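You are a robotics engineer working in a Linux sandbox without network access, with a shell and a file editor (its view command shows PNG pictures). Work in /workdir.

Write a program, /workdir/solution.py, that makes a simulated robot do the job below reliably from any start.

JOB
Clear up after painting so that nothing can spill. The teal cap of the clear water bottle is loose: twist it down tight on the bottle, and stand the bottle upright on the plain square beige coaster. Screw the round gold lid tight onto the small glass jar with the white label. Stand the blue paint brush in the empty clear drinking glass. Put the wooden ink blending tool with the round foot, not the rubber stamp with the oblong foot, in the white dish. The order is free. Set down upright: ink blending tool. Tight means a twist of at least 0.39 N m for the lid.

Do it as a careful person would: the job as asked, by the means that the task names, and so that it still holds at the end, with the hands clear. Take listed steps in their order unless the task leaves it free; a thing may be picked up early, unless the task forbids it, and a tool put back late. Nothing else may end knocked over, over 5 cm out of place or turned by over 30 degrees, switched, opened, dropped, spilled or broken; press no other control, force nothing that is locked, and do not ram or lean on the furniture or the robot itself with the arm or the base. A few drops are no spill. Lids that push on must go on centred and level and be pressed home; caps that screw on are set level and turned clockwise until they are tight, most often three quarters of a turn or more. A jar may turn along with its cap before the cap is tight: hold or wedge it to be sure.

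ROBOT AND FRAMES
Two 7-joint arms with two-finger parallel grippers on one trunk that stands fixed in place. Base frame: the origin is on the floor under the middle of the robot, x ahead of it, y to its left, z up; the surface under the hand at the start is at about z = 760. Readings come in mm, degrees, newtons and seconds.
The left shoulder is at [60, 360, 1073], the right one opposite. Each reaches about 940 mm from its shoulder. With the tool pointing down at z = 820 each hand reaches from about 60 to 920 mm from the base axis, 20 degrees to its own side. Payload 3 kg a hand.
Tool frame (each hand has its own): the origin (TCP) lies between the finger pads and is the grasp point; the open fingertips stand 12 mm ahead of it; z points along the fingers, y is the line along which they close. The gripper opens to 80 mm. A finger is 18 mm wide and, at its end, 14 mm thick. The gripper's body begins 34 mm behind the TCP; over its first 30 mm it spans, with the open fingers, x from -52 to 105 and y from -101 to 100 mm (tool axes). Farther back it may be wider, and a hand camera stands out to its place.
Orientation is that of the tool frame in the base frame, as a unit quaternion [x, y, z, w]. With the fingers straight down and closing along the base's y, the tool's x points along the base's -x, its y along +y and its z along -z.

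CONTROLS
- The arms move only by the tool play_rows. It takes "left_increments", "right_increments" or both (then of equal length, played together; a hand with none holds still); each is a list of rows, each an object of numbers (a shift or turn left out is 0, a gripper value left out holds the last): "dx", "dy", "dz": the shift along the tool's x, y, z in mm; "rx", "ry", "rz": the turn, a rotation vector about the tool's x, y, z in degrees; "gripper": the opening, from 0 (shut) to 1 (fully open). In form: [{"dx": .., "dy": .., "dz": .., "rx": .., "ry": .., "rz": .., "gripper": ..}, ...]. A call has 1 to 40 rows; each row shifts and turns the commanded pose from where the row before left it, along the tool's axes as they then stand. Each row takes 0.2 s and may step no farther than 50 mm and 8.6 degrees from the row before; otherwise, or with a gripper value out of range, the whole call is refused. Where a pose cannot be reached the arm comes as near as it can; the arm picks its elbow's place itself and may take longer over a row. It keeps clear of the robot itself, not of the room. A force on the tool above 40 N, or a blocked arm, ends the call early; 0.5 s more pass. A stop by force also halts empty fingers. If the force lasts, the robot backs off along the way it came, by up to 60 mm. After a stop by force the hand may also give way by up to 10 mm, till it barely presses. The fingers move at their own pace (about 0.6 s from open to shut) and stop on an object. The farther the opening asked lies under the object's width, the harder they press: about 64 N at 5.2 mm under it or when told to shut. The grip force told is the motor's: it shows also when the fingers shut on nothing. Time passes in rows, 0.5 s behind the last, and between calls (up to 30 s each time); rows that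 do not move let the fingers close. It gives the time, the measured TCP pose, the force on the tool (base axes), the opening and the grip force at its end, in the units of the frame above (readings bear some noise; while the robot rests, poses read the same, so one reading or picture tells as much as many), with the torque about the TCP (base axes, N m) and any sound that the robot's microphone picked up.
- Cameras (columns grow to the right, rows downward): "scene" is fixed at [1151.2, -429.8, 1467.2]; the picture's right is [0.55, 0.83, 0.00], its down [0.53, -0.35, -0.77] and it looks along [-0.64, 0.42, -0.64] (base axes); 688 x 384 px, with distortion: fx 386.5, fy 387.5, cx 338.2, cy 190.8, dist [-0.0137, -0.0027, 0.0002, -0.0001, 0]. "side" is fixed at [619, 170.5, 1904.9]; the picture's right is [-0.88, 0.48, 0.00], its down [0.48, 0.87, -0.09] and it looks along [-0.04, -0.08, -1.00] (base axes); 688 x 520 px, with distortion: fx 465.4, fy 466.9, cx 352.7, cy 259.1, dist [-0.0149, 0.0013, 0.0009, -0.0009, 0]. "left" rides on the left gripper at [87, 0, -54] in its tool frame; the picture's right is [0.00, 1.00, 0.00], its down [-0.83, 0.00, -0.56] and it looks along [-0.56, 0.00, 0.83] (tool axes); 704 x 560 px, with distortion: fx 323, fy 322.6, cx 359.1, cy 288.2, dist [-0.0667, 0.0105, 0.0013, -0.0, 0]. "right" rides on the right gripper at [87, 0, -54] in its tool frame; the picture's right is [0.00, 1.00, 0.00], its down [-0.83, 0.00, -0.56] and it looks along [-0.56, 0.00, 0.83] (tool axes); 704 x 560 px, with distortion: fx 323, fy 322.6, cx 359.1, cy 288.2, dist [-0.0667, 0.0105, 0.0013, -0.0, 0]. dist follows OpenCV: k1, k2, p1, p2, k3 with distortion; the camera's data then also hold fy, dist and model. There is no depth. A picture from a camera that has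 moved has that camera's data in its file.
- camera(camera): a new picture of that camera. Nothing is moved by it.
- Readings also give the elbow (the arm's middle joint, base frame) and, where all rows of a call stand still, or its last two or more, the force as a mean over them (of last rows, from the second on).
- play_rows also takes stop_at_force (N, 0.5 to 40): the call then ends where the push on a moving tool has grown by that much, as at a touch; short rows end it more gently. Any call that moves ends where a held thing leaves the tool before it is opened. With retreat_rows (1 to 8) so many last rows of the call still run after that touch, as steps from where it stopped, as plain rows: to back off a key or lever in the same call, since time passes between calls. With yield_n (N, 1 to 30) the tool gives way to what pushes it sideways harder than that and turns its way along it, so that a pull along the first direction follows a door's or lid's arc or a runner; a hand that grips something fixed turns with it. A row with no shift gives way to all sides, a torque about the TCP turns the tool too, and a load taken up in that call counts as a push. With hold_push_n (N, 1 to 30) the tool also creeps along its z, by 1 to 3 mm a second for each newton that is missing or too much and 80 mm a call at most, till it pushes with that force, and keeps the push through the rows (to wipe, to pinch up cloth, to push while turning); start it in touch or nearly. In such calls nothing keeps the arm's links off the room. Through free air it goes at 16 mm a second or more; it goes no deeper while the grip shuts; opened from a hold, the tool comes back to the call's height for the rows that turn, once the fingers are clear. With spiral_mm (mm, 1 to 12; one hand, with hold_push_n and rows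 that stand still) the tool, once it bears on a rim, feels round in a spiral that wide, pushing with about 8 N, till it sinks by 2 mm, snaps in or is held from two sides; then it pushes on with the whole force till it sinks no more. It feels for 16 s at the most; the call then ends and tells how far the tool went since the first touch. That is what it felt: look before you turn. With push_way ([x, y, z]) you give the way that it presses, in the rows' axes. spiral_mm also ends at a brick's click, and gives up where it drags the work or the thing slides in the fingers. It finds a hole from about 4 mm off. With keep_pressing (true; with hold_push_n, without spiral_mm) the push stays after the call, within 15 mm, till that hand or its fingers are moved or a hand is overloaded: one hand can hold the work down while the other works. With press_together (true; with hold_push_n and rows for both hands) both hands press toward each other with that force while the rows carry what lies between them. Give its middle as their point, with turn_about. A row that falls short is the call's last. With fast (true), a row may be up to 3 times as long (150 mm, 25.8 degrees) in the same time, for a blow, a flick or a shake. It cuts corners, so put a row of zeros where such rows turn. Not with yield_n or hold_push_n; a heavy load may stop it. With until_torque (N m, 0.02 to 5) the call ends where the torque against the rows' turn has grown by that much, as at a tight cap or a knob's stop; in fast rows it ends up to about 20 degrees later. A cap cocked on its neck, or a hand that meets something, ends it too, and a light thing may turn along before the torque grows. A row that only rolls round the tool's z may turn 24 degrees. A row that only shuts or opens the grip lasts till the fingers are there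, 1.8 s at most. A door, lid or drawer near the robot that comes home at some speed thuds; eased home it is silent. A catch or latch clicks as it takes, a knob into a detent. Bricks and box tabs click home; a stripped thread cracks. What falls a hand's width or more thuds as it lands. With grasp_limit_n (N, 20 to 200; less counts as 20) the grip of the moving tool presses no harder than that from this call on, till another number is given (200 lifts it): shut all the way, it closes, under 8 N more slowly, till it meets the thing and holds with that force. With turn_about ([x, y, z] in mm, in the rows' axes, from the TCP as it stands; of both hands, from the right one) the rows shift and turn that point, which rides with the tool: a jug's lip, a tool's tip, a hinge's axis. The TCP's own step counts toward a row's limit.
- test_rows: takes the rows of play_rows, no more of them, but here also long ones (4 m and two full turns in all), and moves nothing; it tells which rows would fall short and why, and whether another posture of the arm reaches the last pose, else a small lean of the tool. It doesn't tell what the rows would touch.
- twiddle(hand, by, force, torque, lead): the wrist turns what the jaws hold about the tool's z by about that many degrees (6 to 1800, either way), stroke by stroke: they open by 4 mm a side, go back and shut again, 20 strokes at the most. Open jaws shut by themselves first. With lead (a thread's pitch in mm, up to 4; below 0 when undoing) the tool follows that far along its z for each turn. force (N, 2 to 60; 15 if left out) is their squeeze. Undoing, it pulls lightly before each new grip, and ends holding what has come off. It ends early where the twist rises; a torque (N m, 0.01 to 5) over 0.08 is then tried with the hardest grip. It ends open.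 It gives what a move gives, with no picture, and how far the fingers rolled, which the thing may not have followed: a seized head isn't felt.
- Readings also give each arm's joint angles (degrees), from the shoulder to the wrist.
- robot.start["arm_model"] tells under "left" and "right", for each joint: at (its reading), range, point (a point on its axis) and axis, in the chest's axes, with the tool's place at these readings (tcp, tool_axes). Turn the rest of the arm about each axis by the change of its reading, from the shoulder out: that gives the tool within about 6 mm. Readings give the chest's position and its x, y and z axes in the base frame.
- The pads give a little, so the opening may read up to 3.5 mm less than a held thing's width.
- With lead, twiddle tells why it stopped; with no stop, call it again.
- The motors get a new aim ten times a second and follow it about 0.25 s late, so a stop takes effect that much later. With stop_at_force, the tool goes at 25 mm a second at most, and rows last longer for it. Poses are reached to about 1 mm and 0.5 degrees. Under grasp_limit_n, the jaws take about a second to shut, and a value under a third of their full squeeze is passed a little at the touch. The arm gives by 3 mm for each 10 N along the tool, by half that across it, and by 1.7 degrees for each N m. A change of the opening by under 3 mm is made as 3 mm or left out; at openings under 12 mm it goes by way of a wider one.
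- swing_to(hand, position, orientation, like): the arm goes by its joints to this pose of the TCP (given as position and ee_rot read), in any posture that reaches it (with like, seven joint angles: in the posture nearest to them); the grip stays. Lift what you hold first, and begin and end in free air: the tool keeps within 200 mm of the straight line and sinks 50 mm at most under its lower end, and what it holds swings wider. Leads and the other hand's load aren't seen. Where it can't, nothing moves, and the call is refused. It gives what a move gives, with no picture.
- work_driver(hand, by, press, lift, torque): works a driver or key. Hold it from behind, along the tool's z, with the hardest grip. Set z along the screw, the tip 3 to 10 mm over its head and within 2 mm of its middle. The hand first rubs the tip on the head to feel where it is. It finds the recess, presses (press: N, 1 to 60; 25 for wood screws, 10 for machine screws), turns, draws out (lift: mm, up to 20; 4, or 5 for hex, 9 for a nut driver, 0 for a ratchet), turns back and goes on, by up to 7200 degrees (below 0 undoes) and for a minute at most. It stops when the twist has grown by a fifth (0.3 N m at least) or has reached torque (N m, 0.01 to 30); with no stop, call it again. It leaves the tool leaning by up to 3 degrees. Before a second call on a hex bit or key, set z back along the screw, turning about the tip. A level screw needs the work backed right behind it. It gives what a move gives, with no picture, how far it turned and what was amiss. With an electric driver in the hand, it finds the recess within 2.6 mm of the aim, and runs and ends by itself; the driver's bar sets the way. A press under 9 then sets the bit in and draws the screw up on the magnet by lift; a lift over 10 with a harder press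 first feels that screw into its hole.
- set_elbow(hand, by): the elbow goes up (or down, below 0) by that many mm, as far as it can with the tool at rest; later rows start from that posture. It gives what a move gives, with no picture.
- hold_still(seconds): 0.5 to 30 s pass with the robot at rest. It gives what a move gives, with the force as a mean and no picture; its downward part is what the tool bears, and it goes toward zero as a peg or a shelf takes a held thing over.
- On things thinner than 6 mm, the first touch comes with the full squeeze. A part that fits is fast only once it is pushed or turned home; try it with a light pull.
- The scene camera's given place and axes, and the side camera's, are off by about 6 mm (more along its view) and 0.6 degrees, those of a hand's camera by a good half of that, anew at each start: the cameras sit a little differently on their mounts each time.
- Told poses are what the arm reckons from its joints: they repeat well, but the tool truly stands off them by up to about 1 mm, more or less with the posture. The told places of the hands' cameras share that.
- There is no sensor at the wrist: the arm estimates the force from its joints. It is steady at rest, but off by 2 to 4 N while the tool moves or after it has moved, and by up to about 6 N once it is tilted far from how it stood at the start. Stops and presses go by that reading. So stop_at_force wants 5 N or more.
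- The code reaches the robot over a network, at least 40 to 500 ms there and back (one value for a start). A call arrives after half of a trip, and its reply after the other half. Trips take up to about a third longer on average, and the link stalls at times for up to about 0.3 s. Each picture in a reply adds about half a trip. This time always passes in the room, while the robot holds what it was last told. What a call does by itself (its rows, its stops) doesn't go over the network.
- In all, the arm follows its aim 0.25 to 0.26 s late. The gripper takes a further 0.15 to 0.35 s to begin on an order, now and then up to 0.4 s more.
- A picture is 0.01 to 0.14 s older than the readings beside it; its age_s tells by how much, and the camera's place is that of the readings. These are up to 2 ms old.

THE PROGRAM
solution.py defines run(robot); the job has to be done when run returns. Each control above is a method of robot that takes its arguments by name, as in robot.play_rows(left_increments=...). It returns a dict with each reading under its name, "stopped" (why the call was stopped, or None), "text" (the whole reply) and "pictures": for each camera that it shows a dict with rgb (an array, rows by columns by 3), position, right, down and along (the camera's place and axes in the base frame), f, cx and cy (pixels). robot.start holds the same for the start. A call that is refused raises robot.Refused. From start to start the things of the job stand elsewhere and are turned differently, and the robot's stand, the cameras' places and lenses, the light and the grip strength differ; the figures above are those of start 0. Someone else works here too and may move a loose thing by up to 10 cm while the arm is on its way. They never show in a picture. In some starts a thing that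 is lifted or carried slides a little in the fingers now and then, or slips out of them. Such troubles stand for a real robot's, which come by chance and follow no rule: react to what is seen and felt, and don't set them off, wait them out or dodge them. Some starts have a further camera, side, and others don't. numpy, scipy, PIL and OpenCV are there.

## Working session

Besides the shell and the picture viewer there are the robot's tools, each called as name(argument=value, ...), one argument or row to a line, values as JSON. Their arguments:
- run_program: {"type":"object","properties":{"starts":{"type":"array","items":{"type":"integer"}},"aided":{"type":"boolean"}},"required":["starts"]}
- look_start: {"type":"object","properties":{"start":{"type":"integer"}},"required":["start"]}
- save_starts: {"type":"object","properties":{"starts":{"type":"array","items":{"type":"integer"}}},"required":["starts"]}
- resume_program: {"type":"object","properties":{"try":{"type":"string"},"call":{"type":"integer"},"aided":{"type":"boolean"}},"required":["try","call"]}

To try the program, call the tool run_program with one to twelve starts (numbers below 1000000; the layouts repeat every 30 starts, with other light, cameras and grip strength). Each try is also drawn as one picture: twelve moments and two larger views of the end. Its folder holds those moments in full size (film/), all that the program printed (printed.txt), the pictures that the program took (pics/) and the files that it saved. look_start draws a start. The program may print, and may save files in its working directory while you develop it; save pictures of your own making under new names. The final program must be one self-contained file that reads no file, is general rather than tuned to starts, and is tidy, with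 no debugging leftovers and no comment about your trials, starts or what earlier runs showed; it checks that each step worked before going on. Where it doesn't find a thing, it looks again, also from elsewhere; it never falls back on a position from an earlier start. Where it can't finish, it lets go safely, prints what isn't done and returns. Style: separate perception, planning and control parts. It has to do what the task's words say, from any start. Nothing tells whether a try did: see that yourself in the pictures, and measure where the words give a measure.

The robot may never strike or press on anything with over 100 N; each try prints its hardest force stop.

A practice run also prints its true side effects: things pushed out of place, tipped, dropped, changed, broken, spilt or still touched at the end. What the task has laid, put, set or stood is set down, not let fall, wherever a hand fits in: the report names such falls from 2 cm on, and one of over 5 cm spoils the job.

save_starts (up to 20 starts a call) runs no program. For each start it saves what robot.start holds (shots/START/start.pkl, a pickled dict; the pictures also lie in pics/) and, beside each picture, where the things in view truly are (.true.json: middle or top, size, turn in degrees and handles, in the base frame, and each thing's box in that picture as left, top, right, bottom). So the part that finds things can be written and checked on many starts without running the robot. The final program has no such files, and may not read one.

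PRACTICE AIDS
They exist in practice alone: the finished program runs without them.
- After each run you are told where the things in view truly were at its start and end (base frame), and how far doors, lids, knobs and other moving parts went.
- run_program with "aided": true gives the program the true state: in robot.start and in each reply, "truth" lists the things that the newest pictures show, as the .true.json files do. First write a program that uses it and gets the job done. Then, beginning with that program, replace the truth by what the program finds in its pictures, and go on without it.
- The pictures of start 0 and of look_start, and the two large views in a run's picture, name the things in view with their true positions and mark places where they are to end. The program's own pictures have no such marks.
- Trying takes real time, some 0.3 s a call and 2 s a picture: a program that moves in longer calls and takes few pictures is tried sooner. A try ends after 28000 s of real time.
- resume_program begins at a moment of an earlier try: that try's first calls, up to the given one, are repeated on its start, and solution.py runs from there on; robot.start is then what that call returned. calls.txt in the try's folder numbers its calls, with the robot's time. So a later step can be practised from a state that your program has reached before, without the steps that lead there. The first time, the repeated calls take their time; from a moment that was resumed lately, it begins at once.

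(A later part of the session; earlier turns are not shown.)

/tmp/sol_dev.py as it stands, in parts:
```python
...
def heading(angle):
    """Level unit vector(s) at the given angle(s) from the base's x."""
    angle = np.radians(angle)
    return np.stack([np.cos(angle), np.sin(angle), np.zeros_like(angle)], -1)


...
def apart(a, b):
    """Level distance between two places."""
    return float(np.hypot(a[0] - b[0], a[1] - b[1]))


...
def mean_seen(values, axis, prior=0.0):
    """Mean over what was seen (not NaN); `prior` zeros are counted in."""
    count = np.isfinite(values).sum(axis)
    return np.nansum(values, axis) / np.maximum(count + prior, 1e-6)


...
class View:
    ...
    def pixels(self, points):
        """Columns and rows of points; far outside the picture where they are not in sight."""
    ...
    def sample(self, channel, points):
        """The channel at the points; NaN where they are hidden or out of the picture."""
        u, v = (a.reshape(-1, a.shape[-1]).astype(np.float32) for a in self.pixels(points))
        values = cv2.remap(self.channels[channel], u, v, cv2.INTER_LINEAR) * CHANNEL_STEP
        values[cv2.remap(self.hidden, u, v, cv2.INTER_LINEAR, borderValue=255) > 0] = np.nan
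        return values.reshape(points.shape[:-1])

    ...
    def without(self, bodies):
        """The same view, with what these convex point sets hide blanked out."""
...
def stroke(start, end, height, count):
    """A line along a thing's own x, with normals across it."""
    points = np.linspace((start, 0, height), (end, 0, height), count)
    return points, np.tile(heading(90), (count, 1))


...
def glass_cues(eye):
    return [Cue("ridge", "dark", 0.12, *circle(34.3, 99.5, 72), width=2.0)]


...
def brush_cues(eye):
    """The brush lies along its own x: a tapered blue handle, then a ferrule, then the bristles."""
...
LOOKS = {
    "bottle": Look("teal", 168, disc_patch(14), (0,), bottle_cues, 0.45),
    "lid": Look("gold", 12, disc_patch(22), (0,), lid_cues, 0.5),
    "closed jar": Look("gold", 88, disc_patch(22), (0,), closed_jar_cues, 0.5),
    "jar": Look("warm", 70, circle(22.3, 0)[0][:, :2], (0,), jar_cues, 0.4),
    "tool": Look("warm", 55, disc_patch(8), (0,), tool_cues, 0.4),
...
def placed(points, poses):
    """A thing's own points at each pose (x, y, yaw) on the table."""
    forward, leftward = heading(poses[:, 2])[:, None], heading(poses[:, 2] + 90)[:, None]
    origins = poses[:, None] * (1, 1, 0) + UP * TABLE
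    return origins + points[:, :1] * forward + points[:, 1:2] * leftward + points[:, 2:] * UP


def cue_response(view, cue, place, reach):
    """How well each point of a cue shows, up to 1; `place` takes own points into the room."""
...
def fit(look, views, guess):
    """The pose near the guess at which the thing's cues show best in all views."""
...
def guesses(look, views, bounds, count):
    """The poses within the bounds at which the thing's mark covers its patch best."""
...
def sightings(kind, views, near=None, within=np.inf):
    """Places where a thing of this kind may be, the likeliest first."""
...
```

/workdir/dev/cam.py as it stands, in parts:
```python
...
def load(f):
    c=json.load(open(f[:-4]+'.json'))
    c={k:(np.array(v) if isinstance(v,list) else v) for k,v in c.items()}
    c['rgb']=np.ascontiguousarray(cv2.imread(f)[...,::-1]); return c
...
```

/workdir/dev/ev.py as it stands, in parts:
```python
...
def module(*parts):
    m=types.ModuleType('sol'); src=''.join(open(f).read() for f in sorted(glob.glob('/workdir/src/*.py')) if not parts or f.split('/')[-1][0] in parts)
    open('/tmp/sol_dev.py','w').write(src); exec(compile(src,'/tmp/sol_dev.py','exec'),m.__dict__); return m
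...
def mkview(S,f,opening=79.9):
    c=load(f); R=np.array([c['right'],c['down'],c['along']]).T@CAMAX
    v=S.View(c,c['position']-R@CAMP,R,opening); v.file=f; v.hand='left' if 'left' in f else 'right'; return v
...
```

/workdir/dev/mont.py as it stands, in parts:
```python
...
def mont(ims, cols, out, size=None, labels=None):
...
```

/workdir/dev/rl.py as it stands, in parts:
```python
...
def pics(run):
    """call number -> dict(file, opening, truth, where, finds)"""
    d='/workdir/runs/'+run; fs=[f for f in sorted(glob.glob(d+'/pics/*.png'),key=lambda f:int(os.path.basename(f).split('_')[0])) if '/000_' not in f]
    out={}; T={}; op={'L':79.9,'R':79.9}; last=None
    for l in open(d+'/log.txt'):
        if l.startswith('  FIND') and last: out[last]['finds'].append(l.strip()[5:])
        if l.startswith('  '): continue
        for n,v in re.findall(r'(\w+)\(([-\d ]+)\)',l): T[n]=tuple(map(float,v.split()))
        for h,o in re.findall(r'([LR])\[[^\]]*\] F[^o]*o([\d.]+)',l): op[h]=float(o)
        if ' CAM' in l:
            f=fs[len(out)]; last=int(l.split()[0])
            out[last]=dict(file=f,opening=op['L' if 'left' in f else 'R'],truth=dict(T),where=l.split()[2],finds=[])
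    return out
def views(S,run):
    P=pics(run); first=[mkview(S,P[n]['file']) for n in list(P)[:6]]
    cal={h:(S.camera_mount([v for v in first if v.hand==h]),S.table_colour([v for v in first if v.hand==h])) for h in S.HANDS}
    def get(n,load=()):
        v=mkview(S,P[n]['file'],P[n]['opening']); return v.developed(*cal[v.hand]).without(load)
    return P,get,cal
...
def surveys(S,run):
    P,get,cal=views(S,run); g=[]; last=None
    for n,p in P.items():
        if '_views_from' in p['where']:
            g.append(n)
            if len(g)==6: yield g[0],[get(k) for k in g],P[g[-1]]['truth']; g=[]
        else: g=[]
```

```bash
cd /workdir; grep -B26 -A10 TROUBLE runs/019_start105/log.txt | sed -E 's/ Tz[^ ]*//; s/ J[-0-9 ]+/ /' | cut -c1-190; echo; grep -B4 -A3 TROUBLE runs/019_start88/log.txt | sed -E 's/ Tz[^ ]*//; s/ J[-0-9 ]+/ /'| cut -c1-200
```

```text
153 302s survey.straighten  R[700.0 -49.4 1060.5|180 5] F1 1 -3 o80.0 
154 305s hover.travel  L[330.7 601.0 1120.9|180 0] F2 0 0 o80.0 R[522.1 -172.1 1010.2|180 -0] F-1 0 -2 Tz-0.08/-0.14 o65.9 J17 -4 5 133 0 51 22 
155 313s travel.approach  R[522.0 -172.2 838.6|180 -0] F1 1 -3 o65.9 
156 0s confirm.look_at CAM 
  FIND lid 520.0 -171.1 0.0 s0.95 err -0.0 -1.1
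157 317s grasp.approach  R[520.2 -170.4 775.6|180 -0] F-1 -1 -1 o65.9 
158 319s grasp.squeeze  R[520.2 -170.4 775.6|180 -0] F-1 -1 -1 o46.4 lid(520 -170 768 -90 0)
159 321s carry.move  R[520.0 -170.4 787.3|180 0] F0 -2 -1 o46.4 lid(520 -170 780 -90 0)
160 326s carry.move  R[644.5 -224.8 911.3|276 0] F0 -1 -1 o46.4 lid(645 -225 904 6 1)
161 0s carry_to.look_at CAM lid(645 -225 903 6 1)
  FIND jar 644.1 -222.9 0.0 s0.98 err 1.1 0.1
162 0s close_jar.put_lid_on CAM 
163 328s seat_lid.move  R[643.3 -214.9 879.8|276 12] F2 0 -1 o46.4 lid(644 -217 872 6 12)
164 330s seat_lid.move  R[643.5 -214.6 871.2|276 12] F1 -1 -1 o46.4 lid(644 -217 864 6 12)
165 334s put_lid_on.seat_lid  R[643.9 -223.0 863.2|276 0] F0 -1 4 o46.4 jar(643 -223 804 -176 1) lid(644 -223 856 6 0)
166 335s seat_lid.feel_down  R[643.9 -222.7 863.2|276 0] F0 -1 0 o46.4 jar(643 -223 804 -176 0) !! TOUCH
167 338s seat_lid.move  R[644.2 -222.7 910.8|276 0] F1 1 -2 o46.4 lid(644 -223 903 6 0)
168 0s seat_lid.look_at CAM 
  FIND jar 644.1 -222.6 0.0 s0.97 err 1.1 0.4
169 340s seat_lid.move  R[644.8 -230.1 880.1|276 -12] F0 2 -3 o46.4 lid(645 -229 872 6 12)
170 341s seat_lid.move  R[644.7 -230.5 871.6|276 -12] F-2 1 -1 o46.4 lid(645 -229 864 6 12)
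171 345s put_lid_on.seat_lid  R[644.2 -221.9 863.0|276 0] F-2 0 3 o46.4 jar(643 -224 804 -176 1) lid(644 -222 855 6 1)
172 347s seat_lid.feel_down  R[644.8 -221.6 863.5|276 0] F-0 0 2 o46.4 jar(643 -223 804 -176 0) lid(645 -222 856 6 1) !! TOUCH
173 350s seat_lid.move  R[642.7 -223.3 911.1|276 -0] F-1 0 -2 o46.4 lid(643 -224 903 6 1)
174 0s seat_lid.look_at CAM 
  FIND jar 644.3 -222.2 0.0 s0.97 err 1.3 0.8
  TROUBLE the lid does not sink onto the jar
175 351s _run_code.let_go  R[642.8 -223.2 911.0|276 -0] F-1 0 -2 o46.4 
176 353s carry.move  R[643.2 -223.5 922.9|276 -0] F0 -1 -1 o46.4 lid(643 -224 915 6 1)
177 359s carry.move  R[519.7 -170.1 794.1|180 -0] F1 0 -4 o46.4 lid(520 -170 786 -90 1)
178 360s set_down.lower  R[520.3 -170.8 785.6|180 -0] F1 -0 -3 o46.4 lid(520 -171 778 -90 1)
179 363s lower.feel_down  R[520.4 -170.3 775.4|180 -0] F-1 0 -1 o46.4 lid(520 -170 768 -90 1) !! TOUCH
180 365s set_down.set_opening  R[520.3 -170.3 775.4|180 -0] F-1 0 -2 o66.3 lid(520 -170 767 -90 0)
181 366s set_down.move  R[520.1 -170.8 810.6|180 -0] F-1 1 -4 o66.3 
182 368s rise.move  R[520.9 -171.1 1010.0|180 0] F-0 1 -1 o66.3 
183 372s _views_from.travel  L[631.1 120.3 1125.0|180 15] F2 2 1 o80.0 R[630.3 -379.2 1125.9|180 15] F1 1 -2 Tz-0.02/-0.15 o80.0 J4 12 -7 93 0 90 -3 
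184 0s survey._views_from CAM 

178 417s grasp.approach  R[596.4 -159.0 849.4|180 -0] F0 -1 0 o65.8 
179 419s grasp.squeeze  R[596.4 -158.9 849.4|180 -0] F0 -1 0 o46.5 
180 421s carry.move  R[595.8 -158.9 861.7|180 -0] F0 -2 -2 o46.5 jar(598 -159 816 105 0) lid(598 -159 856 117 0)
181 423s carry.move  R[623.4 -126.5 868.8|180 0] F-1 -0 -1 o25.8 jar(603 -151 804 106 0) lid(603 -151 844 118 0) !! stopped in row 5 (right hand): the held thing left the tool; the commanded pose is n
  TROUBLE a move was stopped: stopped in row 5 (right hand): the held thing left the tool; the commanded pose is now the measured one
182 424s _run_code.let_go  R[623.1 -126.5 868.7|180 0] F-1 -0 -0 o0.0 
183 426s let_go.set_opening  R[623.1 -126.5 868.7|180 0] F-1 -0 -1 o16.0 
184 428s rise.move  R[623.0 -126.6 1009.8|180 0] F-0 -0 0 o16.0 
```

```bash
cd /workdir; grep SURVEY runs/019_start105/log.txt | sed -E 's/\([-0-9 ]+ s/(/g; s/ e[0-9.]+//g' | cut -c1-200; grep -A22 TROUBLE runs/019_start105/log.txt >/dev/null; grep -E 'seat_lid' runs/019_start105/log.txt | tail -5 | sed -E 's/ Tz[^ ]*//; s/ J[-0-9 ]+/ /' | cut -c1-170; cat > dev/ms.py <<'E'
"""least survey scores and misses per run"""
import sys,re,collections
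tot=collections.defaultdict(list)
for d in sys.argv[1:]:
    n18=0
    for l in open(d+'/log.txt'):
        if l.startswith('  SURVEY'):
            n18+=l.split()[1]!='6'
            for k,s in re.findall(r'([a-z][a-z ]*)\([-\d ]+ s([\d.]+)',l): tot[k].append((float(s),d.split('start')[-1]))
        if l.startswith('  FIND'):
            m=re.match(r'  FIND ([a-z ]+) .* s([\d.]+)',l)
            if m: tot['near '+m.group(1)].append((float(m.group(2)),d.split('start')[-1]))
            else: print(d,l.strip())
    if n18: print(d,'extra surveys',n18)
for k,v in sorted(tot.items()):
    best={}
    for s,d in sorted(v): best.setdefault(d,s)
    print(k,' '.join('%s:%.2f'%x for x in list(best.items())[:4]))
E
python3 dev/ms.py runs/019_* runs/018_start{72,78,82,83,85,74,63,67,79,80}; for r in runs/01[89]_*; do echo -n "${r#*start}:$(grep -c 'seat_lid.feel_down' $r/log.txt) "; done
```

```text
  SURVEY 6 bottle(0.71) glass(0.75) dish(0.55) coaster(0.74) jar(0.68) lid(0.79) stamp(0.44) tool(0.71) 8s
  SURVEY 18 bottle(0.86) brush(0.67) glass(0.78) dish(0.67) coaster(0.75) jar(0.89) lid(0.88) stamp(0.44) tool(0.78) 8s
  SURVEY 6 bottle(0.68) glass(0.73) dish(0.65) coaster(0.72) jar(0.70) lid(0.80) stamp(0.43) tool(0.83) 9s
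  SURVEY 18 bottle(0.91) brush(0.60) glass(0.80) dish(0.71) coaster(0.75) jar(0.90) lid(0.88) stamp(0.45) tool(0.79) 9s
  SURVEY 6 bottle(0.62) glass(0.78) dish(0.65) coaster(0.66) jar(0.67) lid(0.82) stamp(0.41) tool(0.81) 9s
  SURVEY 18 bottle(0.79) brush(0.63) glass(0.81) dish(0.70) coaster(0.67) jar(0.86) lid(0.89) stamp(0.51) tool(0.79) 10s
  SURVEY 6 bottle(0.58) glass(0.75) dish(0.61) coaster(0.68) jar(0.72) lid(0.79) stamp(0.43) tool(0.81) 10s
  SURVEY 18 bottle(0.65) brush(0.64) glass(0.83) dish(0.70) coaster(0.70) jar(0.87) lid(0.88) stamp(0.49) tool(0.81) 10s
  SURVEY 6 bottle(0.60) closed jar(0.84) glass(0.71) dish(0.66) coaster(0.66) stamp(0.44) tool(0.83) 8s
  SURVEY 18 bottle(0.71) brush(0.61) closed jar(0.88) glass(0.79) dish(0.71) coaster(0.69) stamp(0.47) tool(0.77) 9s
  SURVEY 6 bottle(0.62) closed jar(0.85) glass(0.71) dish(0.63) coaster(0.69) stamp(0.44) tool(0.80) standing brush(0.71) 8s
174 0s seat_lid.look_at CAM 
222 448s seat_lid.move  R[643.8 -215.2 879.2|276 12] F0 1 -1 o46.4 lid(644 -217 872 6 12)
223 449s seat_lid.move  R[643.3 -214.4 869.9|276 12] F1 -1 -0 o46.4 lid(643 -216 863 6 12)
224 453s put_lid_on.seat_lid  R[643.8 -222.2 859.6|276 0] F-0 0 -1 o46.4 jar(643 -223 804 -175 0) lid(644 -223 852 6 0)
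225 455s seat_lid.feel_down  R[644.8 -221.8 854.3|276 -0] F-0 0 -1 o46.4 jar(645 -222 804 -175 0) lid(645 -222 847 6 0) !! TOUCH
runs/019_start105 extra surveys 5
runs/019_start60 extra surveys 1
runs/018_start82 extra surveys 1
runs/018_start67 extra surveys 2
bottle 105:0.58 60:0.68 62:0.71 78:0.71
brush 105:0.60 78:0.61 82:0.71 72:0.72
closed jar 78:0.77 67:0.79 70:0.79 60:0.82
coaster 82:0.44 72:0.45 85:0.60 105:0.66
dish 60:0.52 67:0.53 105:0.55 72:0.57
fallen tool 79:0.71
glass 72:0.42 84:0.52 67:0.53 88:0.58
jar 62:0.49 95:0.54 67:0.58 83:0.60
lid 62:0.73 78:0.76 105:0.79 67:0.79
near bottle 78:0.66 88:0.66 83:0.67 62:0.69
near brush 63:0.76 62:0.89 113:0.90 74:0.90
near closed jar 70:0.65 88:0.68 83:0.70 78:0.71
near coaster 66:0.75 83:0.76 61:0.77 70:0.77
near dish 88:0.48 72:0.61 66:0.66 78:0.66
near fallen tool 79:0.34
near glass 72:0.76 80:0.81 78:0.90 60:0.91
near jar 85:0.80 62:0.83 60:0.85 83:0.85
near lid 70:0.80 62:0.81 79:0.83 72:0.91
near tool 62:0.46 66:0.86 70:0.86 79:0.86
stamp 105:0.41 60:0.41 78:0.43 85:0.43
standing brush 72:0.42 84:0.52 67:0.53 88:0.58
tool 78:0.52 72:0.59 85:0.69 105:0.71
63:1 65:1 67:1 72:1 74:1 75:0 78:1 79:1 80:1 82:1 83:1 85:1 105:3 113:1 60:2 61:1 62:1 66:1 70:1 84:1 88:1 95:1 
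```

```bash
cd /workdir; for r in 019_start60 018_start82 018_start67; do grep SURVEY runs/$r/log.txt | grep -B1 'SURVEY 18' | grep 'SURVEY 6' | sed -E 's/\([-0-9 ]+ s/(/g; s/ e[0-9.]+//g' | cut -c1-200; done; grep -E 'seat_lid' runs/019_start60/log.txt | sed -E 's/ Tz[^ ]*//; s/ J[-0-9 ]+/ /' | cut -c1-170
python3 - <<'E'
import re
p='/workdir/dev/rl.py'; s=open(p).read()
s=s.replace("op={'L':79.9,'R':79.9}; last=None","op={'L':79.9,'R':79.9}; last=None; at={}")
s=s.replace("        if ' CAM' in l:","        for h,o in re.findall(r'([LR])\\[([^|]*)\\|',l): at[h]=np.array(o.split(),float)\n        if ' CAM' in l:")
s=s.replace("truth=dict(T),where","tcp=at.get('L' if 'left' in f else 'R'),truth=dict(T),where")
s=s.replace("first=[mkview(S,P[n]['file']) for n in list(P)[:6]]","first=[mk(S,P[n]) for n in list(P)[:6]]")
s=s.replace("v=mkview(S,P[n]['file'],P[n]['opening']);","v=mk(S,P[n]);")
s=s.replace("def views(S,run):","def mk(S,p):\n    v=mkview(S,p['file'],p['opening'])\n    if p['tcp'] is not None: v.tcp=p['tcp']\n    return v\ndef views(S,run):")
open(p,'w').write(s)
E
cat > /tmp/t1.py <<'E'
import sys; sys.path.insert(0,'/workdir/dev')
from rl import *
import cv2
S=module('a','b')
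ims=[];labs=[]
n,V,T=next(surveys(S,'019_start105')); c=T['brush']
print([tuple(np.round(f,2)) for f in S.sightings('brush',V)[:3]])
f=S.fit(S.LOOKS['brush'],V,(c[0],c[1],c[3]+180)); print(c,np.round(f,2))
for v in sorted(V,key=lambda v:S.apart(v.eye,c))[:4]:
    P=np.array([f[:3]]); own=np.array([S.heading(f.yaw),S.heading(f.yaw+90),S.UP]); 
    pts=S.placed(S.stroke(-80,40,4,12)[0],P)
    print('  ',v.hand,[ '%.2f/%.2f'%(S.mean_seen(r,1)[0],np.isfinite(r).mean()) for r in [S.cue_response(v,q,lambda p:S.placed(p,P),2.2) for q in S.brush_cues(own@(v.eye-(f.x,f.y,760)))]],{k:round(float(np.nanmean(v.sample(k,pts))),2) for k in ('blue','red','navy','light')})
    u,w=v.pixels(np.array([[c[0],c[1],764]])); u,w=int(u[0]),int(w[0])
    im=np.pad(v.picture['rgb'],((100,100),(100,100),(0,0)))[w:w+200,u:u+200]
    ims.append(cv2.resize(im,(320,320),interpolation=cv2.INTER_CUBIC)); labs.append(v.hand)
mont(ims,4,'/tmp/a.png',(320,320),labs)
E
python3 /tmp/t1.py
```

```text
  SURVEY 6 bottle(0.73) closed jar(0.86) glass(0.72) dish(0.57) coaster(0.87) stamp(0.44) standing brush(0.72) 9s
  SURVEY 6 bottle(0.76) brush(0.74) closed jar(0.85) glass(0.79) dish(0.77) stamp(0.47) tool(0.88) 7s
  SURVEY 6 bottle(0.83) brush(0.83) glass(0.56) dish(0.67) jar(0.58) lid(0.79) stamp(0.52) tool(0.84) 6s
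  SURVEY 6 bottle(0.81) brush(0.81) closed jar(0.81) glass(0.53) dish(0.60) stamp(0.50) tool(0.83) 7s
111 249s seat_lid.move  R[673.9 -325.6 877.8|261 12] F1 -2 -0 o45.6 lid(673 -328 867 2 12)
112 251s seat_lid.move  R[674.0 -325.7 870.0|261 12] F2 -1 0 o45.6 lid(673 -328 859 2 12)
113 255s put_lid_on.seat_lid  R[671.5 -333.5 859.4|261 0] F-0 2 -1 o45.6 jar(672 -335 804 -155 1) lid(671 -334 849 2 0)
114 256s seat_lid.feel_down  R[672.3 -333.0 857.7|261 0] F-2 -1 -1 o45.6 jar(673 -333 804 -155 0) lid(672 -333 847 2 0) !! TOUCH
115 258s seat_lid.feel_down  R[672.6 -333.2 857.7|261 0] F-2 -0 -1 o45.6 lid(673 -333 847 2 0) !! TOUCH
[(np.float64(785.74), np.float64(-12.7), np.float64(185.62), np.float64(0.41)), (np.float64(785.62), np.float64(-12.78), np.float64(185.56), np.float64(0.4)), (np.float64(785.99), np.float64(-12.82), np.float64(185.56), np.float64(0.4))]
(784.0, -12.0, 764.0, 5.0, 0.0) [ 7.8603e+02 -1.2780e+01  1.8556e+02  4.1000e-01]
   right ['0.45/1.00', '0.50/1.00', '0.93/1.00', '0.55/1.00'] {'blue': 0.49, 'red': -0.08, 'navy': 0.46, 'light': 3.23}
   left ['0.30/1.00', '0.54/1.00', '-0.20/1.00', '0.33/1.00'] {'blue': 0.42, 'red': -0.09, 'navy': 0.26, 'light': 2.78}
   right ['0.68/0.75', '0.74/0.75', '0.78/1.00', '0.75/0.50'] {'blue': 0.57, 'red': -0.1, 'navy': 0.56, 'light': 2.89}
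   left ['-0.20/0.79', '0.06/0.80', '-0.20/1.00', '0.04/0.50'] {'blue': 0.3, 'red': -0.05, 'navy': 0.03, 'light': 3.56}
```

View /tmp/a.png

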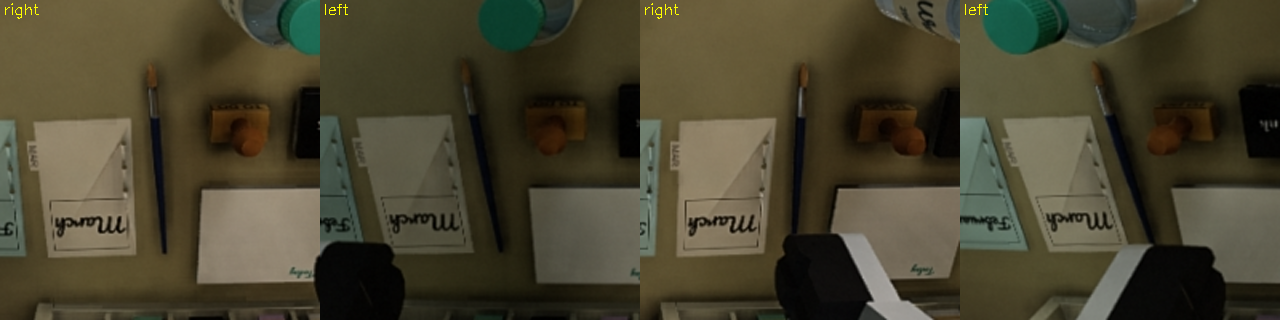

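```bash
cd /workdir; cat > dev/pm.py <<'E'
"""true/false score margins, joint vs per-camera fits, on first and last surveys"""
import sys; sys.path.insert(0,'/workdir/dev')
from rl import *
import pickle,cv2; cv2.setNumThreads(1)
S=module('a','b'); res=[]
for run in sys.argv[2:]:
    run=run.split('/')[-1]
    P,get,cal=views(S,run); groups=[]; g=[]
    for n,p in P.items():
        if '_views_from' in p['where'] and abs(p['tcp'][2]-1125)<10:
            g.append(n)
            if len(g)==6: groups.append(g); g=[]
        else: g=[]
    for gi,g in enumerate((groups[0],groups[-1])):
        V=[get(k) for k in g]; T=P[g[-1]]['truth']
        if not all(k in T for k in ('lid','brush','bottle','coaster','dish','glass','tool','jar')): continue
        closed=T['lid'][2]>830; tr=dict(T); tr['closed jar']=T['lid'] if closed else None
        if closed: tr['lid']=tr['jar']=0
        if T['brush'][2]>800: tr['brush']=None
        bott=S.placed(S.BOTTLE_HULL,np.array([(*T['bottle'][:2],0)]))
        for k in ('bottle','brush','glass','dish','coaster','jar','tool','closed jar'):
            if tr[k]==0: continue
            W=[v.without(bott) for v in V] if k=='coaster' else V
            look=S.LOOKS[k]; poses=S.guesses(look,W,S.AREA,8)
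            if k in S.LYING:
                m=look.patch[:,0].mean(); poses+=[(*((x,y)+2*m*S.heading(yaw)[:2]),yaw+180) for x,y,yaw in poses]
            row=[run[-3:].strip('t'),gi,k]
            for sets in ([W],[[v for v in W if v.hand==h] for h in S.HANDS]):
                F=[S.fit(look,w,q) for q in poses for w in sets]
                ok=lambda f: tr[k] is not None and S.apart(f,tr[k])<12
                gd=max([f for f in F if ok(f)],key=lambda f:f.score,default=None)
                row+=[gd.score if gd else 0,max([f.score for f in F if not ok(f)]+[0]),S.apart(gd,tr[k]) if gd else 0]
            res.append(row+[tr[k] is not None])
    pickle.dump(res,open(sys.argv[1],'wb'))
E
cat > dev/pm2.py <<'E'
import pickle,sys,numpy as np
R=sum([pickle.load(open(f,'rb')) for f in sys.argv[1:]],[])
for k in sorted({r[2] for r in R}):
    for name,o in (('joint',3),('each ',6)):
        Q=[r for r in R if r[2]==k]; P=[r for r in Q if r[9]]
        print(k[:7].ljust(7),name,'true',' '.join('%s/%d:%.2f'%(r[0],r[1],r[o]) for r in sorted(P,key=lambda r:r[o])[:4]),'| false',' '.join('%s/%d:%.2f'%(r[0],r[1],r[o+1]) for r in sorted(Q,key=lambda r:-r[o+1])[:3]),'| margin %.2f err %.1f/%.1f'%(min(r[o]-r[o+1] for r in P if r[o]),np.mean([r[o+2] for r in P]),max(r[o+2] for r in P)))
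E
export OMP_NUM_THREADS=1 OPENBLAS_NUM_THREADS=1; (python3 dev/pm.py /tmp/p1.pkl runs/019_* runs/015_start{34,38,42,46,47,48} > /tmp/p1.txt 2>&1 &) ; sleep 3; timeout 560 python3 dev/pm.py /tmp/p2.pkl runs/018_* runs/015_start{52,53,55,56,57}; cat /tmp/p1.txt; python3 dev/pm2.py /tmp/p1.pkl /tmp/p2.pkl
```

```text
bottle  joint true 55/1:0.59 105/1:0.62 56/1:0.62 75/1:0.62 | false 52/1:0.35 61/0:0.34 67/0:0.31 | margin 0.40 err 1.2/3.1
bottle  each  true 75/1:0.65 95/1:0.79 65/1:0.80 67/1:0.82 | false 48/0:0.37 52/1:0.35 61/0:0.34 | margin 0.50 err 1.9/5.7
brush   joint true 105/0:0.41 78/0:0.67 55/0:0.73 55/1:0.73 | false 83/0:0.57 75/0:0.57 113/0:0.57 | margin 0.11 err 2.0/4.4
brush   each  true 55/1:0.78 78/0:0.80 55/0:0.81 42/0:0.83 | false 61/0:0.89 84/0:0.89 62/0:0.86 | margin 0.02 err 2.6/6.1
closed  joint true 38/1:0.71 65/1:0.76 78/1:0.78 70/1:0.79 | false 113/1:0.39 53/1:0.38 53/0:0.38 | margin 0.46 err 1.7/3.4
closed  each  true 78/1:0.80 70/1:0.83 61/1:0.86 60/1:0.87 | false 113/0:0.62 105/0:0.59 75/1:0.58 | margin 0.42 err 2.8/9.0
coaster joint true 55/1:0.56 55/0:0.70 105/1:0.71 42/0:0.71 | false 84/1:0.52 47/1:0.48 72/1:0.47 | margin 0.16 err 1.7/3.8
coaster each  true 74/1:0.77 85/1:0.79 75/1:0.81 84/1:0.81 | false 85/0:0.73 72/0:0.72 42/0:0.72 | margin 0.16 err 2.1/6.1
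dish    joint true 42/0:0.49 75/0:0.52 60/0:0.52 67/0:0.53 | false 84/0:0.31 79/1:0.29 46/1:0.28 | margin 0.33 err 2.4/5.2
dish    each  true 75/0:0.52 67/0:0.53 60/0:0.54 105/0:0.55 | false 57/1:0.59 52/1:0.51 55/1:0.43 | margin 0.11 err 2.5/5.4
glass   joint true 72/1:0.41 72/0:0.44 38/1:0.45 47/1:0.52 | false 80/1:0.58 80/0:0.55 79/1:0.45 | margin 0.04 err 1.6/3.2
glass   each  true 38/1:0.52 88/1:0.60 47/1:0.62 56/1:0.63 | false 80/1:0.58 80/0:0.55 79/1:0.45 | margin 0.16 err 2.0/5.1
jar     joint true 55/0:0.00 62/0:0.50 95/0:0.55 65/0:0.57 | false 83/0:0.14 67/0:0.12 105/0:0.11 | margin 0.46 err 1.8/4.1
jar     each  true 55/0:0.00 52/0:0.67 66/0:0.73 82/0:0.76 | false 75/0:0.16 75/1:0.15 83/0:0.14 | margin 0.58 err 2.5/9.2
tool    joint true 60/1:0.00 78/0:0.52 48/0:0.56 42/0:0.58 | false 63/0:0.50 55/0:0.50 84/0:0.49 | margin 0.09 err 1.9/4.2
tool    each  true 60/1:0.00 42/0:0.74 70/1:0.75 78/0:0.75 | false 52/1:0.95 84/1:0.67 84/0:0.65 | margin -0.10 err 2.6/10.3
```

```bash
cd /workdir; cat > /tmp/t1.py <<'E'
import sys; sys.path.insert(0,'/workdir/dev')
from rl import *
import cv2
S=module('a','b')
ims=[];labs=[]
for run,which in (('018_start80','false'),('018_start72','true'),('015_start38','true')):
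    n,V,T=next(surveys(S,run)); c=T['glass']; F=S.sightings('glass',V)
    print(run,c,[tuple(np.round(f,2).tolist()) for f in F[:3]])
    f=[f for f in F if (S.apart(f,c)<12)==(which=='true')][0]
    for v in sorted(V,key=lambda v:S.apart(v.eye,f))[:4]:
        P=np.array([f[:3]])
        r=S.cue_response(v,S.glass_cues(None)[0],lambda p:S.placed(p,P),1.8)
        u,w=v.pixels(np.array([[f[0],f[1],840]])); u,w=int(u[0]),int(w[0])
        im=np.pad(v.picture['rgb'],((100,100),(100,100),(0,0)))[w+30:w+170,u+30:u+170]
        if im.shape[:2]!=(140,140): im=np.zeros((140,140,3),'uint8')
        im=(255*(im/255.)**.7).astype('uint8')
        ims.append(cv2.resize(im,(260,260),interpolation=cv2.INTER_CUBIC)); labs.append('%s %s %.2f/%.2f'%(run[-2:],v.hand,S.mean_seen(r,1)[0],np.isfinite(r).mean()))
mont(ims,4,'/tmp/a.png',(260,260),labs)
E
python3 /tmp/t1.py
```

```text
018_start80 (744.0, 190.0, 810.0, -46.0, 0.0) [(742.94, 190.44, 0.0, 0.72), (889.69, -589.22, 0.0, 0.55), (901.75, 564.75, 0.0, 0.2)]
018_start72 (728.0, 115.0, 810.0, -62.0, 0.0) [(726.16, 114.44, 0.0, 0.44), (894.94, -560.62, 0.0, 0.29), (895.5, -518.31, 0.0, 0.11)]
015_start38 (647.0, 288.0, 810.0, -171.0, 0.0) [(646.62, 288.16, 0.0, 0.57), (819.09, -557.78, 0.0, 0.25), (714.31, 689.84, 0.0, 0.19)]
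```

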